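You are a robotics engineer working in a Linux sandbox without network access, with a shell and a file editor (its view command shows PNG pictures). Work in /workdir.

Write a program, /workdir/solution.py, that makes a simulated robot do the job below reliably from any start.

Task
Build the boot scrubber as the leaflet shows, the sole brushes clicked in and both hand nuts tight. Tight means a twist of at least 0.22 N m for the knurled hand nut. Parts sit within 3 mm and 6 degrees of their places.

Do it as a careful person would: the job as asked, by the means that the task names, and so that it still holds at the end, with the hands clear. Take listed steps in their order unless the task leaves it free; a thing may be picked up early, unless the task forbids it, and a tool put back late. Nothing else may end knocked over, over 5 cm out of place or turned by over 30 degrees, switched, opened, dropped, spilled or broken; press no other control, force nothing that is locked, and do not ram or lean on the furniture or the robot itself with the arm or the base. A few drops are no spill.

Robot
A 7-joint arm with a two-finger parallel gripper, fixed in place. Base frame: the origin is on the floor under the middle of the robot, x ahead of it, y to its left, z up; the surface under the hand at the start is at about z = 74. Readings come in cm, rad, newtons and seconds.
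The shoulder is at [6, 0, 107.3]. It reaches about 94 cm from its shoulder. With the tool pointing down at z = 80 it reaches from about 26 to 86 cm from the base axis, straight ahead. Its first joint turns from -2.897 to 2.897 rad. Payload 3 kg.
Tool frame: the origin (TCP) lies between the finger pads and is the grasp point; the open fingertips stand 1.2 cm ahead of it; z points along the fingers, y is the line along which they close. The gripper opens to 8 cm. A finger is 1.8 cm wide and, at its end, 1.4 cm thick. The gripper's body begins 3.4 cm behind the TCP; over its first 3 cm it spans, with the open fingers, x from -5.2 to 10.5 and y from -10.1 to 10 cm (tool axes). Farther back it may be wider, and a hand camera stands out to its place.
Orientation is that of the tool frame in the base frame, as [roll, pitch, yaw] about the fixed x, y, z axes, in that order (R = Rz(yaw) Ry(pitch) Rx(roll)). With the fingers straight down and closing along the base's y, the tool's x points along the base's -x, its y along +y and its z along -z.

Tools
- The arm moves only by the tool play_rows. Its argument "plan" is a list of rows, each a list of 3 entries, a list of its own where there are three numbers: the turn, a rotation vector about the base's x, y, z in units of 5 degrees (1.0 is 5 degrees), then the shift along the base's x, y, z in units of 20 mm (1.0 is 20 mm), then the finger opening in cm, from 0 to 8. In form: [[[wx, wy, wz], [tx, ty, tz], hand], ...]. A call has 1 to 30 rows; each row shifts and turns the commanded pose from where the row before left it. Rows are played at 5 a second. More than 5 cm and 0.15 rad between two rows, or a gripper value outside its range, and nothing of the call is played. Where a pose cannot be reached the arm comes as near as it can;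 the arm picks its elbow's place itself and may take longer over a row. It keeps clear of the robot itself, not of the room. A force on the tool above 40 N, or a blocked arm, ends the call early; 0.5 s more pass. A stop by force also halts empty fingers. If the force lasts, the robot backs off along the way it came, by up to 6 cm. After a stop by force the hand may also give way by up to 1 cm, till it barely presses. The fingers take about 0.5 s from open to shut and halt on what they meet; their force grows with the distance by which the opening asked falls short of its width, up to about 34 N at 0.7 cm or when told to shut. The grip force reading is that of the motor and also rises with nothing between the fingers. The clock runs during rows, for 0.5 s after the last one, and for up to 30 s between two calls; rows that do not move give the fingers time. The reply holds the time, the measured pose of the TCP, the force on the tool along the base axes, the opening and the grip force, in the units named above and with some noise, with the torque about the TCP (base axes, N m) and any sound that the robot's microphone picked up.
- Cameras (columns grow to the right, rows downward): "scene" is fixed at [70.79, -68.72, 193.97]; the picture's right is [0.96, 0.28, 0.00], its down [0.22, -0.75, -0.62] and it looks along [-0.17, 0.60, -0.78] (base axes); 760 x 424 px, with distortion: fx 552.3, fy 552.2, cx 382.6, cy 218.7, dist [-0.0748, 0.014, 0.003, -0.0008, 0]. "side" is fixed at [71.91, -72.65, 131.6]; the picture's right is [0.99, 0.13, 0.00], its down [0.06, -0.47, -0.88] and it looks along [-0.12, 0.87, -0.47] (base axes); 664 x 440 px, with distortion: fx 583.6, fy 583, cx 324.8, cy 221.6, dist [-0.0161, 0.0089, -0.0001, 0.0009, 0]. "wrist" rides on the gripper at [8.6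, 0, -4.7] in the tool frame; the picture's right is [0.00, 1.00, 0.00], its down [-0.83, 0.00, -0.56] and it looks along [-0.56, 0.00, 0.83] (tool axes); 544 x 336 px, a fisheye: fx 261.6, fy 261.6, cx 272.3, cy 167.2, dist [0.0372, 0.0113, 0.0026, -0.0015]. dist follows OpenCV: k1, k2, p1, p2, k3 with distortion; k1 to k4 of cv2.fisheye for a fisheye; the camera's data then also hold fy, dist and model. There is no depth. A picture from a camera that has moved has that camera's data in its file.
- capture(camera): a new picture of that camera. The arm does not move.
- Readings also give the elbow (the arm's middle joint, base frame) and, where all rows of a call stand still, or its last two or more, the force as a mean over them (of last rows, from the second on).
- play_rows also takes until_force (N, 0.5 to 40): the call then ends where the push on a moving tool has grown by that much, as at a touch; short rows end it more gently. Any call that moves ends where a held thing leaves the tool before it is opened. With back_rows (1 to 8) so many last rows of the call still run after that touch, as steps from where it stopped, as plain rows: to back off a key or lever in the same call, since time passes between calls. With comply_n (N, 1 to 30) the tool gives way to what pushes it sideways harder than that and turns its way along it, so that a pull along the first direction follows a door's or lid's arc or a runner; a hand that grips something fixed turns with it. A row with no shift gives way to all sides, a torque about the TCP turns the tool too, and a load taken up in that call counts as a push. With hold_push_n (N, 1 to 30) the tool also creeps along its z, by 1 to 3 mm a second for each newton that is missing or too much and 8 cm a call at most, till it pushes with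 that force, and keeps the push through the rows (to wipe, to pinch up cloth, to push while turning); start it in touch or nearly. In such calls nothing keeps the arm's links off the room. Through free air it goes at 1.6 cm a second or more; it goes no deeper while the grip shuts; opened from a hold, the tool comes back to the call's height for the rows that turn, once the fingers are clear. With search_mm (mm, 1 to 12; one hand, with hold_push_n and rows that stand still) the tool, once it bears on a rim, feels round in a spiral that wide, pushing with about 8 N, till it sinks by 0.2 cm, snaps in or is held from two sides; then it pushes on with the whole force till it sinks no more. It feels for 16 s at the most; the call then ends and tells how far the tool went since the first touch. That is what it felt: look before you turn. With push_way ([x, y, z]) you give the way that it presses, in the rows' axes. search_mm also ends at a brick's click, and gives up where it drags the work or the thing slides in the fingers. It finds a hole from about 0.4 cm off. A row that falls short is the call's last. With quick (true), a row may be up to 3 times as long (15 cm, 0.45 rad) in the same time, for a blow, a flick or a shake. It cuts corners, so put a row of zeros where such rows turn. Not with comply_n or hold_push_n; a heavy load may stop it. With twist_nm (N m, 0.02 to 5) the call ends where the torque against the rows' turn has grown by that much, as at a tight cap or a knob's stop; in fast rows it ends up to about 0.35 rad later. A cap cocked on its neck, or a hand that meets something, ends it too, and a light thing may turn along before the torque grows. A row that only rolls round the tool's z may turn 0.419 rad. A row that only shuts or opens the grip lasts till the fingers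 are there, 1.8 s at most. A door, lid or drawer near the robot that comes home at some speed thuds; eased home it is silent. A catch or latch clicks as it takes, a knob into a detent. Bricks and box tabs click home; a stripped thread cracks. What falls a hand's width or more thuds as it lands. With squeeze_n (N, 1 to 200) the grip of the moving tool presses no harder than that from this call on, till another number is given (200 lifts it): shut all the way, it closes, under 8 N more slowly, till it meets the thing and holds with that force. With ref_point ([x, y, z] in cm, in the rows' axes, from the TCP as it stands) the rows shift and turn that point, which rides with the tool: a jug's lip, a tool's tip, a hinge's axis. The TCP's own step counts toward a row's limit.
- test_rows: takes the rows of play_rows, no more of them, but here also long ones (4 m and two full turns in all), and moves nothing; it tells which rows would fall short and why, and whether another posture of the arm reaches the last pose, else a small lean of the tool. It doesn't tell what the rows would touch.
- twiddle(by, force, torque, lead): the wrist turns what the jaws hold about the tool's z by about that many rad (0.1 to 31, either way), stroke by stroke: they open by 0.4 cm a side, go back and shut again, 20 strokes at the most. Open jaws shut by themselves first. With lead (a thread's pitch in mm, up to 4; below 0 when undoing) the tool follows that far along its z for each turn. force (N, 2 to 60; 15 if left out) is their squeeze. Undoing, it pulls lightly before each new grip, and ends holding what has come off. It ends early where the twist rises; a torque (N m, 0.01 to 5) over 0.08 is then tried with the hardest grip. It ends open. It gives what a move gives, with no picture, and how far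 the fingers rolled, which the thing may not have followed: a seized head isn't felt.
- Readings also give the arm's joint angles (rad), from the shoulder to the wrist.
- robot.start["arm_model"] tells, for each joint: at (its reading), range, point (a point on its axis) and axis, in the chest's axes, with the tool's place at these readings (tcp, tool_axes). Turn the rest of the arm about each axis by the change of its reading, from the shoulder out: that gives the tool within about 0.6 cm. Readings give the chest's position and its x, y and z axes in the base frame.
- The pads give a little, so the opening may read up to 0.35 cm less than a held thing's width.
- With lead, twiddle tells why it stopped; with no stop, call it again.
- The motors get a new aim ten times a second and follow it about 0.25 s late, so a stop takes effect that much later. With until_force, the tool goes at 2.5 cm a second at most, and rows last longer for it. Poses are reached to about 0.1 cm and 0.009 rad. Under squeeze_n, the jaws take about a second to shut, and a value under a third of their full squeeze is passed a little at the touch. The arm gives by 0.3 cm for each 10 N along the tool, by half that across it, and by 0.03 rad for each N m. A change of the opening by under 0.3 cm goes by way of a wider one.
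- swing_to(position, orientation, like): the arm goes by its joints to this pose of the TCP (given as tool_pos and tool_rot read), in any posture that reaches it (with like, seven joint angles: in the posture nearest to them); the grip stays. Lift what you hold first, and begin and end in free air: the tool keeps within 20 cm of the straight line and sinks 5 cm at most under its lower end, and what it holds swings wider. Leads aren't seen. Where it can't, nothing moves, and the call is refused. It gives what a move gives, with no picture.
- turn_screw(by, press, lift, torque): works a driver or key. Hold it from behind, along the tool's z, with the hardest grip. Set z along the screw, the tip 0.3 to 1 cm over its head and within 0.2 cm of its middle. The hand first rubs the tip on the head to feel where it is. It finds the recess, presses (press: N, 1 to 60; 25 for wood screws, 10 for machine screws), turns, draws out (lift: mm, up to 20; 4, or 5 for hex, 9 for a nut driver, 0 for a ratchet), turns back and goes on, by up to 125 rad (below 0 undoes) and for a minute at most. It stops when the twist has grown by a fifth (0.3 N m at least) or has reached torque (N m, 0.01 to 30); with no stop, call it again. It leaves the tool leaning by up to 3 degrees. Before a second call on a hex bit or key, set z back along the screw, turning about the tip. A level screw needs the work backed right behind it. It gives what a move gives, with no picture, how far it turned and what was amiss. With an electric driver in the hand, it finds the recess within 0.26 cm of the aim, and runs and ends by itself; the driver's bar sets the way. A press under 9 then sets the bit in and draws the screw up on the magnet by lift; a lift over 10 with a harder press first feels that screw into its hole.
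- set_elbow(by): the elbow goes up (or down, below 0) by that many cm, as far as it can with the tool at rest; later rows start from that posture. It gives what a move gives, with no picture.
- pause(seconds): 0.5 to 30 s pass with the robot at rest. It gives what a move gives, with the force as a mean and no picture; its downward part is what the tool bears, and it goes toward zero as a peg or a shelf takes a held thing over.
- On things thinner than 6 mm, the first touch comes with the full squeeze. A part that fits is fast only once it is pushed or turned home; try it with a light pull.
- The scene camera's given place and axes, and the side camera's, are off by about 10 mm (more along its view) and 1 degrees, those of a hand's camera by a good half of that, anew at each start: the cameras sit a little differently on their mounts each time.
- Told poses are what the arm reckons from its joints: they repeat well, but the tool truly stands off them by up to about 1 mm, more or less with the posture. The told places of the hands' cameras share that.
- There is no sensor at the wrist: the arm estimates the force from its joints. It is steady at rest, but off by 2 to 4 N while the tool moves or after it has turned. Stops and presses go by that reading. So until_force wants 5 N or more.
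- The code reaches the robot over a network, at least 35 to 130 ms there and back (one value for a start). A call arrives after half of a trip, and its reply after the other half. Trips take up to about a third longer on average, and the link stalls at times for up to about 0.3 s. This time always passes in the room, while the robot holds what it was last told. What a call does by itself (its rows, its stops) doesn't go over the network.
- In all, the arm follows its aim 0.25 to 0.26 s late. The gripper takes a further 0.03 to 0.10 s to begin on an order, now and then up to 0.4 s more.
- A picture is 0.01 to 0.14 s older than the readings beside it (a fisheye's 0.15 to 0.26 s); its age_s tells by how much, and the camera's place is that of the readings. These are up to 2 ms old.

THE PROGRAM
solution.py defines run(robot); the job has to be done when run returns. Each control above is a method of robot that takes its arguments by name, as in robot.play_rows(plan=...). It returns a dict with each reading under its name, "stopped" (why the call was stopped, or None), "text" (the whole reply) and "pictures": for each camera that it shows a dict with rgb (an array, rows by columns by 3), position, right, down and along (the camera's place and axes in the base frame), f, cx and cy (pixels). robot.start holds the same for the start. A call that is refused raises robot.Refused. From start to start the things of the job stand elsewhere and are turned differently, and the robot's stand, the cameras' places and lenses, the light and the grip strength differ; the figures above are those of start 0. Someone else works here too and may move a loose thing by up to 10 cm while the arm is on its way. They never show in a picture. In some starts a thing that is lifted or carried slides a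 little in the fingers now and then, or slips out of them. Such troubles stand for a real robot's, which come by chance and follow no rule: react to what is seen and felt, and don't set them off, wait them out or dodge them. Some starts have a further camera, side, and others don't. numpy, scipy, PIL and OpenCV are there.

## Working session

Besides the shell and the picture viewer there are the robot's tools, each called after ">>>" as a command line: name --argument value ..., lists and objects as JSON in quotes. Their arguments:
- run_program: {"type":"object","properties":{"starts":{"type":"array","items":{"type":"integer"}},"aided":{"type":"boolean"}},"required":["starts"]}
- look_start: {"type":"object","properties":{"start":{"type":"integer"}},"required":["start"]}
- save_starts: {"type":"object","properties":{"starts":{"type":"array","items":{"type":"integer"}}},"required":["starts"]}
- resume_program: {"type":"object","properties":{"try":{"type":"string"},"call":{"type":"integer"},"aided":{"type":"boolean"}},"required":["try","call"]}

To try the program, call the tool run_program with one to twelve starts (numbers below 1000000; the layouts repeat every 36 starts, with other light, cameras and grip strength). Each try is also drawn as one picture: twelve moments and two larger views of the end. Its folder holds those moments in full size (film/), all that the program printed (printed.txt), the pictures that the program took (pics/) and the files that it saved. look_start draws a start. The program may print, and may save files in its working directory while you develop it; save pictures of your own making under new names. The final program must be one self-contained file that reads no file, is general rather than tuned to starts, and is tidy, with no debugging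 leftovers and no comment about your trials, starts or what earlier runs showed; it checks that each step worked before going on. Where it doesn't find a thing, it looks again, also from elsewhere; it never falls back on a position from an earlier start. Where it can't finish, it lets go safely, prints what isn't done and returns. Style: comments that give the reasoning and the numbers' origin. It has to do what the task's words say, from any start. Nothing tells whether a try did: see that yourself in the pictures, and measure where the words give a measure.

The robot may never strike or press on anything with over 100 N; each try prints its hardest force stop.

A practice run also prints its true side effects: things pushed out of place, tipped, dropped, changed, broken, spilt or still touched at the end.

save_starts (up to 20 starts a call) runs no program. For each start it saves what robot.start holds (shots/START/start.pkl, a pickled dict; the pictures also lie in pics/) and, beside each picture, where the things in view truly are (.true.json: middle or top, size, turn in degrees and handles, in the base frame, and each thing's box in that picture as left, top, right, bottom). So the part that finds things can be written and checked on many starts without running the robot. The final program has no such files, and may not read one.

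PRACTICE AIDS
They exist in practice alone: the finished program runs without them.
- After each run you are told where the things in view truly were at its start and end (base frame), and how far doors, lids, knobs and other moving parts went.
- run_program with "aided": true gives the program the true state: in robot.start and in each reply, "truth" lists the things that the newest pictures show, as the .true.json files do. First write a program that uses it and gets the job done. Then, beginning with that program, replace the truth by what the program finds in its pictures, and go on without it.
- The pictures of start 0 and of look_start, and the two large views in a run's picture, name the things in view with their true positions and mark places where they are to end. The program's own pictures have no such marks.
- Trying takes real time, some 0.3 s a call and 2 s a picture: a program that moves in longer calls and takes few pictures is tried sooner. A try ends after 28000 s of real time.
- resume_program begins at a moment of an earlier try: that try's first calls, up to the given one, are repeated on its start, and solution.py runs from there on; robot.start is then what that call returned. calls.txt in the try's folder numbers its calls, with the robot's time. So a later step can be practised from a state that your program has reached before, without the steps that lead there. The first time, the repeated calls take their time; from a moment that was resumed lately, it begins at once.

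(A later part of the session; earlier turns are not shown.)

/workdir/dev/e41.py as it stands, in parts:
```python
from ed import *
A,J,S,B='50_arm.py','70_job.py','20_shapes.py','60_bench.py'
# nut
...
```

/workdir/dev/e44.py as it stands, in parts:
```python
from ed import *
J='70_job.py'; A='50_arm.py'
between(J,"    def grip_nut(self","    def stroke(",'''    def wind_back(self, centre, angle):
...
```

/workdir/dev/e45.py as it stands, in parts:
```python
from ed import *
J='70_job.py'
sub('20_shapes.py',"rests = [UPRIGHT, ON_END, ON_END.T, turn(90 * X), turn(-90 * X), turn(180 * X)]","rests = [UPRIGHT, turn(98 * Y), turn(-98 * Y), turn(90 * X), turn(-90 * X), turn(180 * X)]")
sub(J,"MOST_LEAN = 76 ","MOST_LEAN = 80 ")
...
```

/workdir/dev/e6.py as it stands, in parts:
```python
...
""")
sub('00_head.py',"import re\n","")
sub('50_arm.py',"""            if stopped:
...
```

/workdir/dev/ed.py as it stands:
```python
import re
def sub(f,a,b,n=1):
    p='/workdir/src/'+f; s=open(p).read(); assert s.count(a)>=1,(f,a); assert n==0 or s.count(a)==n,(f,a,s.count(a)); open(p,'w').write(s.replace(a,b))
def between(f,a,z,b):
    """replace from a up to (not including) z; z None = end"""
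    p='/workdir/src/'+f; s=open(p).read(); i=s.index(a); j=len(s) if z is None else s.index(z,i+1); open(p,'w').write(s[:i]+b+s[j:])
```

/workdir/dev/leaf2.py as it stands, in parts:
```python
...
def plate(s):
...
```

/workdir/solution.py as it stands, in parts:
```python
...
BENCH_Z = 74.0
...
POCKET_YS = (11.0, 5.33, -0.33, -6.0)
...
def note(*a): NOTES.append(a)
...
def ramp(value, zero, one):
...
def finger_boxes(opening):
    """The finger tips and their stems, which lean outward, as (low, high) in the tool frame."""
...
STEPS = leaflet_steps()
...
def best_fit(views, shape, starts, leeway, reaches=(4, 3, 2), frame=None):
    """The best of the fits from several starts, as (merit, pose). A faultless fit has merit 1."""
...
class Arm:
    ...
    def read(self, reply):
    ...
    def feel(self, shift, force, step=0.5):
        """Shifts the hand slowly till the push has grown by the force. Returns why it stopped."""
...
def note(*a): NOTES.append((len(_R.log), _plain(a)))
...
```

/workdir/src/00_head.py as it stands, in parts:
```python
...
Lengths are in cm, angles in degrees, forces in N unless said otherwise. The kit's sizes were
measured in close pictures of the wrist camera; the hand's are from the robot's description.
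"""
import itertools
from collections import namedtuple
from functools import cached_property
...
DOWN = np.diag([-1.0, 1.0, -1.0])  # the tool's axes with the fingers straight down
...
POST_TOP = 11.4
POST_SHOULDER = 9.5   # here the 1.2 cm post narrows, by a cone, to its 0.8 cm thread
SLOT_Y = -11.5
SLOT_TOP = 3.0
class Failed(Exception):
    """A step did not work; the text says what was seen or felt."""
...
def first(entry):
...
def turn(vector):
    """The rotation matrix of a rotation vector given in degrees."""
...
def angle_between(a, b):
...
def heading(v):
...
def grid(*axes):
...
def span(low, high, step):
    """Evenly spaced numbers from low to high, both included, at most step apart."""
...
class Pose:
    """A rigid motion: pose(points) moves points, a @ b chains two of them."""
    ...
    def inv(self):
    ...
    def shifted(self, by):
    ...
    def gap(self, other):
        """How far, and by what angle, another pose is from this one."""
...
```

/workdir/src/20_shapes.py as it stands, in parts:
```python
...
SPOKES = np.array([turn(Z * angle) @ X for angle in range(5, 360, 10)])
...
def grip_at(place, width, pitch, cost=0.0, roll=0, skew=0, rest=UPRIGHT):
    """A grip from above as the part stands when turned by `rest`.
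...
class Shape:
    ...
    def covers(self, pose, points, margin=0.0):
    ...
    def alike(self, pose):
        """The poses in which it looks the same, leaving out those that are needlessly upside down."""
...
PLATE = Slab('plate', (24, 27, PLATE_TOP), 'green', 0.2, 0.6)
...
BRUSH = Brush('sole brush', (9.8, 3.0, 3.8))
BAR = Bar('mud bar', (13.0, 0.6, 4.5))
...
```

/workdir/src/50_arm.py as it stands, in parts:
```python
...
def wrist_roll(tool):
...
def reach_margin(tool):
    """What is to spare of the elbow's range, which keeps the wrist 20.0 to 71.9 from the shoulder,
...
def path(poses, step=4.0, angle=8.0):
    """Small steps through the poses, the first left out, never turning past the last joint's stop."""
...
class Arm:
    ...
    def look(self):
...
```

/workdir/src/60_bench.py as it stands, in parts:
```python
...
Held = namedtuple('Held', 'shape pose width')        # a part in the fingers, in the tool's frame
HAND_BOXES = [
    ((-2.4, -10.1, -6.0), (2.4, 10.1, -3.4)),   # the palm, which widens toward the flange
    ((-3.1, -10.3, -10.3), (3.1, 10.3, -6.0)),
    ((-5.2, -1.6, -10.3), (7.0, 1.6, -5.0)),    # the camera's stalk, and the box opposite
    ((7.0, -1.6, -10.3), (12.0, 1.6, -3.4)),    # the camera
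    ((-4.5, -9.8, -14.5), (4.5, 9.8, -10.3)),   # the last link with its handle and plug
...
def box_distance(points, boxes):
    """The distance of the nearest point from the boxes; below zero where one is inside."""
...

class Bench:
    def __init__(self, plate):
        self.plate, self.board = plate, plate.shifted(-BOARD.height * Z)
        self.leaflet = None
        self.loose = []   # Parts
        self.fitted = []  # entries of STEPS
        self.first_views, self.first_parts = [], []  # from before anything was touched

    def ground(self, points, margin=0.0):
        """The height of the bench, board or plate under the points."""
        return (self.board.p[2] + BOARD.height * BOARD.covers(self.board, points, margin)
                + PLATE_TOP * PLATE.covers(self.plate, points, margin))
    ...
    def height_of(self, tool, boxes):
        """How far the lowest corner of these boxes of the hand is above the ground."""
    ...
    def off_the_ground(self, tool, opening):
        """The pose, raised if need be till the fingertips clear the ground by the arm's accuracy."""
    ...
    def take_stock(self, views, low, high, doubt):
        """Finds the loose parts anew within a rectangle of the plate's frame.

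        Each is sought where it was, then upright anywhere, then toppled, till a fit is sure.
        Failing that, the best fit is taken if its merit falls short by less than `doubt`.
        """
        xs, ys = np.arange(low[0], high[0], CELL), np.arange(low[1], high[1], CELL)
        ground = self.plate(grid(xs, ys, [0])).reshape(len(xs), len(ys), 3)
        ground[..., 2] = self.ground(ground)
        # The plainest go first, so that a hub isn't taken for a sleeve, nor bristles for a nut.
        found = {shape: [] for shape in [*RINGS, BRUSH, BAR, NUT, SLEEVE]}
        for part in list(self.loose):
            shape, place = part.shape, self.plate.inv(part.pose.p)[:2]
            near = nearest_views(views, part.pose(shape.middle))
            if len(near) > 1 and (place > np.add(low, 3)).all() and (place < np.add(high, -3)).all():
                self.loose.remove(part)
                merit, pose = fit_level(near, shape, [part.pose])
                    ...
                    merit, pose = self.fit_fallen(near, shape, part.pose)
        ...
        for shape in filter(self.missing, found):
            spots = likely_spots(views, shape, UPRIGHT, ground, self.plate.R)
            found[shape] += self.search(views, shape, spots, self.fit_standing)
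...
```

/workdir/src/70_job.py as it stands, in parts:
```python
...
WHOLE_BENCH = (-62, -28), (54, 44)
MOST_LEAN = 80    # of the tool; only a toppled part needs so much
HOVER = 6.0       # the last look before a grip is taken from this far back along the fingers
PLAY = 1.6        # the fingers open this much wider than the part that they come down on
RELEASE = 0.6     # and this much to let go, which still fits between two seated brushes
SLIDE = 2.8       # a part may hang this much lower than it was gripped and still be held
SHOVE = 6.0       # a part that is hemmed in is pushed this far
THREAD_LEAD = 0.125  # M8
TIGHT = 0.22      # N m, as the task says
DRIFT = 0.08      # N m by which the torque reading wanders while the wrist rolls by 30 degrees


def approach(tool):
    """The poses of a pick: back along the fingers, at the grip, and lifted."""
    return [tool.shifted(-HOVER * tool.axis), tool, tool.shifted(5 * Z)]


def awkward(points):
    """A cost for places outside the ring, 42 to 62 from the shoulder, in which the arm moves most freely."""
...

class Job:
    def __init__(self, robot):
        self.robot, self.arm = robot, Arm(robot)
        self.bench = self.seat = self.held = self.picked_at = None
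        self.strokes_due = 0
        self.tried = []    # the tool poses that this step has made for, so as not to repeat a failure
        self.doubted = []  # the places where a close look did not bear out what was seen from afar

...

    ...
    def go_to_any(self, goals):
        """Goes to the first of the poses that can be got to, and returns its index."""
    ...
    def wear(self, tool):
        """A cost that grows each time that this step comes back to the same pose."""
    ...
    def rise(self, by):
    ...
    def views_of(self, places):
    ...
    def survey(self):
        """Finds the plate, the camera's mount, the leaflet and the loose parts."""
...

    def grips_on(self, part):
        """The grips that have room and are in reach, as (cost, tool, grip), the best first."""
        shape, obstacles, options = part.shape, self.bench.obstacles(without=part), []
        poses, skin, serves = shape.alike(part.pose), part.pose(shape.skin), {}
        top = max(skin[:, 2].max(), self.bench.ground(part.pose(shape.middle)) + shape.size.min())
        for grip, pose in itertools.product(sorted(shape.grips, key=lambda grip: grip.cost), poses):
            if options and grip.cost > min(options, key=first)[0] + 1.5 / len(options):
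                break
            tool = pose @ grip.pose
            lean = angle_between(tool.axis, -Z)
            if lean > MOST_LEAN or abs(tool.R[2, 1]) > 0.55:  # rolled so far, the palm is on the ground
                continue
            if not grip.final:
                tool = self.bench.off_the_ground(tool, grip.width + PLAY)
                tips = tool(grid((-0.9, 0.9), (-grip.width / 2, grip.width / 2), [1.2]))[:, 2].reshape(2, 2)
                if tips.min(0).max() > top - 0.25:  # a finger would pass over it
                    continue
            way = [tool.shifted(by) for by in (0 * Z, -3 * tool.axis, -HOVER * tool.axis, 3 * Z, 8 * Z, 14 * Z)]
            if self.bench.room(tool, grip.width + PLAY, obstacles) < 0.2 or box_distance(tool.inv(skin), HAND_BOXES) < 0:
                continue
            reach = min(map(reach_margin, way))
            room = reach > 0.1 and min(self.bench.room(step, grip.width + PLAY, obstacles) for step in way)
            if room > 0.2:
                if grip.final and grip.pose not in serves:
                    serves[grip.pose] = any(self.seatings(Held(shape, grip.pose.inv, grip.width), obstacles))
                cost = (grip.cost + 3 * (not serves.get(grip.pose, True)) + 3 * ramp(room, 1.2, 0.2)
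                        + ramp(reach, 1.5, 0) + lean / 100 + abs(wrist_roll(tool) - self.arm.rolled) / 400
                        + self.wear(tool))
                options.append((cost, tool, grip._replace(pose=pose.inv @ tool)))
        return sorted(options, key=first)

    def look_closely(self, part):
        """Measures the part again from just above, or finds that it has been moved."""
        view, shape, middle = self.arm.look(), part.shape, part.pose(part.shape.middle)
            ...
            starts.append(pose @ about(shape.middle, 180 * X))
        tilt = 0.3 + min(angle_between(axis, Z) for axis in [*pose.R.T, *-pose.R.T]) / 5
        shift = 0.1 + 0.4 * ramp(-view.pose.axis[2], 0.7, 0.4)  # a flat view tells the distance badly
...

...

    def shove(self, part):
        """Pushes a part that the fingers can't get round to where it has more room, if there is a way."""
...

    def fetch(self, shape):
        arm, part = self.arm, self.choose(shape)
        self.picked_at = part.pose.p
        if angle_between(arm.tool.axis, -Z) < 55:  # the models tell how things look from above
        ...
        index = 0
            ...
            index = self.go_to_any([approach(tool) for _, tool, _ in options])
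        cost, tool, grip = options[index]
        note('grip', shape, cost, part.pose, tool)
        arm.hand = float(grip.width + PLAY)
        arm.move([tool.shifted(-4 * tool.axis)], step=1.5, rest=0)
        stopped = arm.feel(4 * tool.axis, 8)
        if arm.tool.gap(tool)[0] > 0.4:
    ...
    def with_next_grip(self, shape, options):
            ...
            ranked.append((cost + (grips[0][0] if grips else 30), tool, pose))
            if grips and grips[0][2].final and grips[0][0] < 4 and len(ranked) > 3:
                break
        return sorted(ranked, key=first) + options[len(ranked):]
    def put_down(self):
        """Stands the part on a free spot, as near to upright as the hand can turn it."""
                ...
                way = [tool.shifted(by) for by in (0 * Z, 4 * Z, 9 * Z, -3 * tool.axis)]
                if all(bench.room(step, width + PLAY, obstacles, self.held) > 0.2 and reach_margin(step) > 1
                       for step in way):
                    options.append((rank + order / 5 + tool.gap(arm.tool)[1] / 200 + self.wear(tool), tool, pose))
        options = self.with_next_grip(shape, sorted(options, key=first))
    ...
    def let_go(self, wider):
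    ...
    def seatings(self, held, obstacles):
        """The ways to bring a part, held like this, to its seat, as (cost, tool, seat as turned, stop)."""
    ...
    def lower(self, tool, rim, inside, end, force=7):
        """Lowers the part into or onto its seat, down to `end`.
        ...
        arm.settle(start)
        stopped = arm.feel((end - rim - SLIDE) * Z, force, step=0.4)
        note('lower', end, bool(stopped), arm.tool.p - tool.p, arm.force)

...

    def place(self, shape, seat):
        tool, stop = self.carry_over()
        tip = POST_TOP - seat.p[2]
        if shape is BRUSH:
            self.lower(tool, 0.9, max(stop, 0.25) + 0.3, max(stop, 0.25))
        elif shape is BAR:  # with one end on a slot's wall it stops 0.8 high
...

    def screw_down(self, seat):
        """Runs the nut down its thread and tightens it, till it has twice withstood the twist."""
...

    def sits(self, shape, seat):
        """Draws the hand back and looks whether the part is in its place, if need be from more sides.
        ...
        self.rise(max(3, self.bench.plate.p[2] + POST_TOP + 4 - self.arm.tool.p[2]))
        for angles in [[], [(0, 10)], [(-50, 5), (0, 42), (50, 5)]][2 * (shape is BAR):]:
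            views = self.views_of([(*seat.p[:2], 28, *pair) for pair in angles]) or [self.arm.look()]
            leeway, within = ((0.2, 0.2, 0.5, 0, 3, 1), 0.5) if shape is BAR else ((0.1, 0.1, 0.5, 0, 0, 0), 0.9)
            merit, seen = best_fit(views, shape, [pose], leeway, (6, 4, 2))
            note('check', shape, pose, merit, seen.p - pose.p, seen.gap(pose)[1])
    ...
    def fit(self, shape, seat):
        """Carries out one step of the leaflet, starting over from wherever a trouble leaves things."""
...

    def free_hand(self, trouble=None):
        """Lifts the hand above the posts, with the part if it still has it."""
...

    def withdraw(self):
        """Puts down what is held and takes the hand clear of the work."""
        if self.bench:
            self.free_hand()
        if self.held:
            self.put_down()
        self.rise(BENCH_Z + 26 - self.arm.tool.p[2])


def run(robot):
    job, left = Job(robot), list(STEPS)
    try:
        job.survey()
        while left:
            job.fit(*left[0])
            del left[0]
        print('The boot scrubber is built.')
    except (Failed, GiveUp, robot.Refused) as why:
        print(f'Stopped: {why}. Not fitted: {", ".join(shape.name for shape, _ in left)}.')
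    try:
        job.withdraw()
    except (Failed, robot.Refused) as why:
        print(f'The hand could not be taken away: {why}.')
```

```bash
cd /workdir/dev; export OMP_NUM_THREADS=1; cat > e46.py <<'E'
from ed import *
J='70_job.py'
sub(J,"""            if grips and grips[0][2].final and grips[0][0] < 4 and len(ranked) > 3:
""","""            # The longer the search, the poorer the grip that will do.
            if grips and grips[0][2].final and 3 < len(ranked) and grips[0][0] < 3 + len(ranked) / 3:
""")
sub(J,"""        cost, tool, grip = options[index]
        note('grip', shape, cost, part.pose, tool)""","""        _, tool, grip = options[index]
        note('grip', shape, options[index][0], part.pose, tool)""")
between(J,"    def withdraw(self):",None,'''    def withdraw(self):
        """Puts down what is held, failing a free spot right where it is, and takes the hand clear."""
        try:
            if self.bench:
                self.free_hand()
            if self.held:
                self.put_down()
        except Failed:
            if self.held:
                self.arm.feel((BENCH_Z - self.arm.tool.p[2]) * Z, 6)
                self.let_go(PLAY)
        self.rise(BENCH_Z + 26 - self.arm.tool.p[2])


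def run(robot):
    job, left = Job(robot), list(STEPS)
    try:
        job.survey()
        while left:
            job.fit(*left[0])
            del left[0]
        if job.arm.clicks < len(POCKET_YS):
            print('Not done: a sole brush was heard to pop out of its pocket again.')
        else:
            print('The boot scrubber is built.')
    except (Failed, GiveUp, robot.Refused) as why:
        print(f'Stopped: {why}. Not fitted: {", ".join(shape.name for shape, _ in left)}.')
    try:
        job.withdraw()
    except (Failed, robot.Refused) as why:
        print(f'The hand could not be taken away: {why}.')


''')
E
python e46.py; cat > final.sh <<'E'
cd /workdir; ls src/[0-9]*.py | grep -v 05_dev | xargs cat | grep -v "^ *note(" | python -c "import sys; print(sys.stdin.read().rstrip())" > solution.py
E
sh final.sh; cd ..; wc solution.py; awk 'length>110' solution.py | wc -l; awk 'length>120' solution.py | wc -l; awk 'length>110{print NR": "$0}' solution.py; python - <<'E'
import ast,collections,re
s=open('solution.py').read(); t=ast.parse(s)
words=collections.Counter(n.id if isinstance(n,ast.Name) else n.attr for n in ast.walk(t) if isinstance(n,(ast.Name,ast.Attribute)) and isinstance(n.ctx,ast.Load))
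for n in ast.walk(t):
    if isinstance(n,(ast.FunctionDef,ast.ClassDef)) and not words[n.name] and not n.name.startswith('__'): print('unused def',n.name)
    if isinstance(n,ast.Name) and isinstance(n.ctx,ast.Store) and not words[n.id] and n.id!='_': print('unused',n.id,n.lineno)
    if isinstance(n,ast.Attribute) and isinstance(n.ctx,ast.Store) and not words[n.attr]: print('unused attr',n.attr)
    if isinstance(n,ast.FunctionDef):
        L={m.id for m in ast.walk(n) if isinstance(m,ast.Name) and isinstance(m.ctx,ast.Load)}
        for m in ast.walk(n):
            if isinstance(m,ast.Name) and isinstance(m.ctx,ast.Store) and m.id not in L and m.id!='_': print('local',n.name,m.id)
        for a in n.args.args:
            if a.arg not in L and a.arg!='self': print('arg',n.name,a.arg)
E
```

```text
 1803 11412 89451 solution.py
18
3
508:             for quarter in (1, 2, 3) for pitch in (-15, 0, 15, 30) for along in 0.7 * span(-1, 1, 1) * self.high[0]
531:                 for along in span(-3, 3, 1.5) for rise in (0, 0.4, 1.1) for pitch in PITCHES for turns in askew]
550:         return [grip_at((along, 0, 3.7), self.width, pitch, abs(along)) for pitch in PITCHES for along in (-3, 0, 3)]
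835:     rise = np.degrees(np.arccos(np.clip((distance ** 2 + 39.3 ** 2 - 32.7 ** 2) / (2 * 39.3 * distance), -1, 1)))
1060:                 self.height_of(tool, HAND_BOXES), box_distance(posture(tool)[0].inv(obstacles), [FOREARM_BOX])]
1079:         things += [(other, self.plate @ seat, middle if other is BRUSH else plumb) for other, seat in self.fitted]
1172:                              for score, spot in likely_spots(views, shape, attitude, ground + lift * Z, self.plate.R)]
1227:             return all(reach_margin(pose) > -0.5 and self.bench.room(pose, opening, obstacles, self.held) > gap
1334:         views = self.views_of([(x, y, 28, yaw + side, pitch) for side, pitch in ((-60, 10), (0, 24), (60, 10))])
1370:             way = [tool.shifted(by) for by in (0 * Z, -3 * tool.axis, -HOVER * tool.axis, 3 * Z, 8 * Z, 14 * Z)]
1371:             if self.bench.room(tool, grip.width + PLAY, obstacles) < 0.2 or box_distance(tool.inv(skin), HAND_BOXES) < 0:
1399:         merit, pose = best_fit(views, shape, starts, (shift, shift, tilt / 20, tilt, tilt, 2), (4, 2), Pose(pose.p))
1427:         obstacles, skin, middle = bench.obstacles(without=part), part.pose(part.shape.skin), part.pose(part.shape.middle)
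1437:                     gaps = [np.linalg.norm(obstacles[:, None] - skin[::3] - by * way, axis=2).min() for by in (1, 3, SHOVE)]
1443:             index = self.go_to_any([[tool.shifted(5 * Z), tool, tool.shifted(SHOVE * way)] for _, tool, way in options])
1527:                     options.append((rank + order / 5 + tool.gap(arm.tool)[1] / 200 + self.wear(tool), tool, pose))
1561:                     yield abs(wrist_roll(tool) - self.arm.rolled) / 200 + stop + self.wear(tool), tool, turned, stop
1719:             leeway, within = ((0.2, 0.2, 0.5, 0, 3, 1), 0.5) if shape is BAR else ((0.1, 0.1, 0.5, 0, 0, 0), 0.9)
local likely_spots score
local likely_spots score
unused def run
unused POST_SHOULDER 34
arg details eye
arg edges up
arg edges up
arg edges up
arg edges up
local lower stopped
```

```bash
cd /workdir/dev; export OMP_NUM_THREADS=1; cat > e47.py <<'E'
from ed import *
J='70_job.py'; S='20_shapes.py'; A='50_arm.py'; B='60_bench.py'; H='00_head.py'
sub(H,"POST_SHOULDER = 9.5   # here the 1.2 cm post narrows, by a cone, to its 0.8 cm thread\n","")
sub(H,"""measured in close pictures of the wrist camera; the hand's are from the robot's description.
""","""measured in close pictures of the wrist camera; the hand's are from the robot's description.
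A merit says how well a model fits a picture, from 0 to 1. Costs only rank choices: 1 is as bad
as a hand that leans by 20 degrees, 3 as bad as having to put a part down and grip it anew.
""")
sub(S,"""            for quarter in (1, 2, 3) for pitch in (-15, 0, 15, 30) for along in 0.7 * span(-1, 1, 1) * self.high[0]
            for roll in (0, -14, 14, -26, 26)]""","""            for quarter in (1, 2, 3) for pitch in (-15, 0, 15, 30)
            for along in 0.7 * span(-1, 1, 1) * self.high[0] for roll in (0, -14, 14, -26, 26)]""")
sub(S,"""for rise in (0, 0.4, 1.1) for pitch in PITCHES for turns in askew]""","""for rise in (0, 0.4, 1.1)
                for pitch in PITCHES for turns in askew]""")
sub(S,"""        return [grip_at((along, 0, 3.7), self.width, pitch, abs(along)) for pitch in PITCHES for along in (-3, 0, 3)]""",
'''        """The pads take its upper edge, between the forks that it comes in and between the slots."""
        return [grip_at((along, 0, 3.7), self.width, pitch, abs(along))
                for pitch in PITCHES for along in (-3, 0, 3)]''')
sub(A,"""    rise = np.degrees(np.arccos(np.clip((distance ** 2 + 39.3 ** 2 - 32.7 ** 2) / (2 * 39.3 * distance), -1, 1)))
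""","""    cosine = (distance ** 2 + 39.3 ** 2 - 32.7 ** 2) / (2 * 39.3 * distance)
    rise = np.degrees(np.arccos(np.clip(cosine, -1, 1)))
""")
sub(B,"""                self.height_of(tool, HAND_BOXES), box_distance(posture""","""                self.height_of(tool, HAND_BOXES),
                box_distance(posture""")
sub(B,"""else plumb) for other, seat in self.fitted]""","""else plumb)
                   for other, seat in self.fitted]""")
sub(B,"""        ground[..., 2] = self.ground(ground)
""","""        ground[..., 2], axes = self.ground(ground), self.plate.R
""")
sub(B,"UPRIGHT, ground, self.plate.R)","UPRIGHT, ground, axes)")
sub(B,"ground + lift * Z, self.plate.R)]","ground + lift * Z, axes)]")
sub(J,"""            return all(reach_margin(pose) > -0.5 and self.bench.room(pose, opening, obstacles, self.held) > gap
                       for pose in path(poses, 2.5) for opening in openings)""","""            return all(reach_margin(pose) > -0.5
                       and self.bench.room(pose, opening, obstacles, self.held) > gap
                       for pose in path(poses, 2.5) for opening in openings)""")
sub(J,"""        views = self.views_of([(x, y, 28, yaw + side, pitch) for side, pitch in ((-60, 10), (0, 24), (60, 10))])""",
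"""        views = self.views_of([(x, y, 28, yaw - 60, 10), (x, y, 28, yaw, 24), (x, y, 28, yaw + 60, 10)])""")
between(J,"    def grips_on(self","    def look_closely(",'''    def grips_on(self, part):
        """The grips that have room and are in reach, as (cost, tool, grip), the best first."""
        bench, shape, options, serves = self.bench, part.shape, [], {}
        obstacles, skin = bench.obstacles(without=part), part.pose(shape.skin)
        top = max(skin[:, 2].max(), bench.ground(part.pose(shape.middle)) + shape.size.min())
        grips = sorted(shape.grips, key=lambda grip: grip.cost)
        for grip, pose in itertools.product(grips, shape.alike(part.pose)):
            if options and grip.cost > min(options, key=first)[0] + 1.5 / len(options):
                break
            tool, opening = pose @ grip.pose, grip.width + PLAY
            lean = angle_between(tool.axis, -Z)
            if lean > MOST_LEAN or abs(tool.R[2, 1]) > 0.55:  # rolled so far, the palm is on the ground
                continue
            if not grip.final:
                tool = bench.off_the_ground(tool, opening)
                tips = tool(grid((-0.9, 0.9), (-grip.width / 2, grip.width / 2), [1.2]))[:, 2].reshape(2, 2)
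                if tips.min(0).max() > top - 0.25:  # a finger would pass over it
                    continue
            if bench.room(tool, opening, obstacles) < GAP or box_distance(tool.inv(skin), HAND_BOXES) < 0:
                continue
            way = [tool.shifted(-back * tool.axis) for back in (0, 3, HOVER)]
            way += [tool.shifted(up * Z) for up in (3, 8, 14)]
            reach = min(map(reach_margin, way))
            room = reach > 0.1 and min(bench.room(step, opening, obstacles) for step in way)
            if room > GAP:
                if grip.final and grip.pose not in serves:
                    serves[grip.pose] = any(self.seatings(Held(shape, grip.pose.inv, grip.width), obstacles))
                cost = grip.cost + 3 * (not serves.get(grip.pose, True)) + 3 * ramp(room, 1.2, GAP)
                cost += ramp(reach, 1.5, 0) + lean / 100 + abs(wrist_roll(tool) - self.arm.rolled) / 400
                options.append((cost + self.wear(tool), tool, grip._replace(pose=pose.inv @ tool)))
        return sorted(options, key=first)

''')
sub(J,"""        merit, pose = best_fit(views, shape, starts, (shift, shift, tilt / 20, tilt, tilt, 2), (4, 2), Pose(pose.p))""",
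"""        leeway = shift, shift, tilt / 20, tilt, tilt, 2
        merit, pose = best_fit(views, shape, starts, leeway, (4, 2), Pose(pose.p))""")
sub(J,"""        tilt = 0.3 + min(""","""        # A part that lies level has its tilt from the ground; that of a leaning one is less sure.
        tilt = 0.3 + min(""")
between(J,"    def shove(self","    def fetch(",'''    def shoves_on(self, part):
        """The ways to push a part with the shut fingers, as (cost, tool, direction)."""
        bench, obstacles = self.bench, self.bench.obstacles(without=part)
        skin, middle = part.pose(part.shape.skin), part.pose(part.shape.middle)
        for way, quarter, pitch in itertools.product(SPOKES, range(4), (0, 25)):
            tool = Pose(middle, turn(Z * (heading(way) + 90 * quarter)) @ turn(Y * pitch) @ DOWN)
            while box_distance(tool.inv(skin), finger_boxes(0)) < 0.5:
                tool = tool.shifted(-0.25 * way)
            tool, moved = bench.off_the_ground(tool, 0), skin + SHOVE * way
            steps = [tool.shifted(by) for by in (0 * Z, 5 * Z, 2 * way, 4 * way, SHOVE * way)]
            level = (bench.ground(moved) - moved[:, 2]).max() < 0.3  # it can't be pushed up a step
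            if level and all(reach_margin(at) > 0.5 and bench.room(at, 0, obstacles) > GAP for at in steps):
                gaps = [np.linalg.norm(obstacles[:, None] - skin[::3] - by * way, axis=2).min()
                        for by in (1, 3, SHOVE)]
                cost = ramp(np.array(gaps), 4, 0).sum() + PLATE.covers(bench.plate, moved, 3).mean()
                yield cost + awkward(moved).mean() + pitch / 50 + self.wear(tool), tool, way

    def shove(self, part):
        """Pushes a part that the fingers can't get round to where it has more room, if there is a way."""
        arm, options = self.arm, sorted(self.shoves_on(part), key=first)
        if options:
            arm.hand = 0.1
            goals = [[tool.shifted(5 * Z), tool, tool.shifted(SHOVE * way)] for _, tool, way in options]
            way = options[self.go_to_any(goals)][2]
            note('shove', part.shape, part.pose, way)
            if not arm.feel(-5 * Z, TOUCH):
                arm.feel(SHOVE * way, TOUCH)
            raise Failed('it had to be pushed clear')

''')
sub(J,"arm.feel(4 * tool.axis, 8)","arm.feel(4 * tool.axis, TOUCH)")
sub(J,"self.arm.feel((BENCH_Z - self.arm.tool.p[2]) * Z, 6)","self.arm.feel((BENCH_Z - self.arm.tool.p[2]) * Z, TOUCH)")
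sub(J,"""    def fetch(self, shape):
""",'''    def fetch(self, shape):
        """Picks up a part of this shape."""
''')
sub(J,"""    def place(self, shape, seat):
""",'''    def place(self, shape, seat):
        """Lets the held part go in its pocket or slots, or on its post, down which it slides by itself."""
''')
sub(J,"""        if shape is BRUSH:
            self.lower(tool, 0.9,""","""        if shape is BRUSH:  # the pocket's rim is 0.9 high
            self.lower(tool, 0.9,""")
sub(J,"""self.held) > 0.2 and reach_margin(step) > 1
                       for step in way):
                    options.append((rank + order / 5 + tool.gap(arm.tool)[1] / 200 + self.wear(tool), tool, pose))""",
"""self.held) > GAP and reach_margin(step) > 1
                       for step in way):
                    cost = rank + order / 5 + tool.gap(arm.tool)[1] / 200
                    options.append((cost + self.wear(tool), tool, pose))""")
sub(J,"""                    yield abs(wrist_roll(tool) - self.arm.rolled) / 200 + stop + self.wear(tool), tool, turned, stop""",
"""                    cost = abs(wrist_roll(tool) - self.arm.rolled) / 200 + stop
                    yield cost + self.wear(tool), tool, turned, stop""")
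between(J,"        for angles in [[], [(0, 10)]","            merit, seen = best_fit","""        rounds = [[], [(0, 10)], [(-50, 5), (0, 42), (50, 5)]]  # yaw and pitch; none: from where the hand is
        leeway, within = (0.1, 0.1, 0.5, 0, 0, 0), 0.9
        if shape is BAR:
            rounds, leeway, within = rounds[2:], (0.2, 0.2, 0.5, 0, 3, 1), 0.5
        for angles in rounds:
            views = self.views_of([(*seat.p[:2], 28, *pair) for pair in angles]) or [self.arm.look()]
""")
between(J,"MOST_LEAN = 80","\n\ndef approach","""MOST_LEAN = 80       # of the tool; only a toppled part needs so much
HOVER = 6.0          # the last look before a grip is taken from this far back along the fingers
PLAY = 1.6           # the fingers open this much wider than the part that they come down on
RELEASE = 0.6        # and this much to let go, which still fits between two seated brushes
GAP = 0.2            # the least room beside the hand: the arm's and the camera's errors together
SLIDE = 2.8          # a part may hang this much lower than it was gripped and still be held
SHOVE = 6.0          # a part that is hemmed in is pushed this far
TOUCH = 8            # twice the error of the force reading in a move
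THREAD_LEAD = 0.125  # M8
TIGHT = 0.22         # N m, as the task says
DRIFT = 0.08         # N m by which the torque reading wanders while the wrist rolls by 30 degrees
""")
sub(J,"""class Job:
""",'''class Job:
    """The work itself. A step that fails raises Failed; `fit` then looks how things are and goes on."""

''')
sub(B,"""class Bench:
""",'''class Bench:
    """The poses of the plate, the board under it, the leaflet and the parts, as last seen."""

''')
sub(J,"""        self.strokes_due = 0
""","""        self.strokes_due = 0  # before the nut on the post can be down
""")
sub(J,"""    def free_hand(self""","""    # --- After a trouble

    def free_hand(self""")
sub(J,"""    def screw_down(self""","""    # --- The hand nuts

    def screw_down(self""")
sub(J,"""    def sits(self""","""    # --- A whole step

    def sits(self""")
sub(J,"""        stopped = arm.feel((end - rim - SLIDE) * Z, force, step=0.4)
        note('lower', end, bool(stopped), ""","""        arm.feel((end - rim - SLIDE) * Z, force, step=0.4)
        note('lower', end, """)
E
python e47.py; sh final.sh; cd ..; awk 'length>110{print NR": "$0}' solution.py; sh dev/build.sh dev/tail_log.py; cd dev; timeout 500 python fake.py 0 022_start76 020_start12 2>&1 | cut -c1-200
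```

```text
start12 spacer sleeve 165 cpu7 g5/14 down t0/0 g0/0
```

```bash
cd /workdir; sh dev/final.sh; grep -n "note\|truth\|pickle\|open(" solution.py | head; python -c "import solution"; cp solution.py dev/final_v1.py; md5sum solution.py
```

```text
449c6def8d0605c9fa38dce4bf10d7f7  solution.py
```

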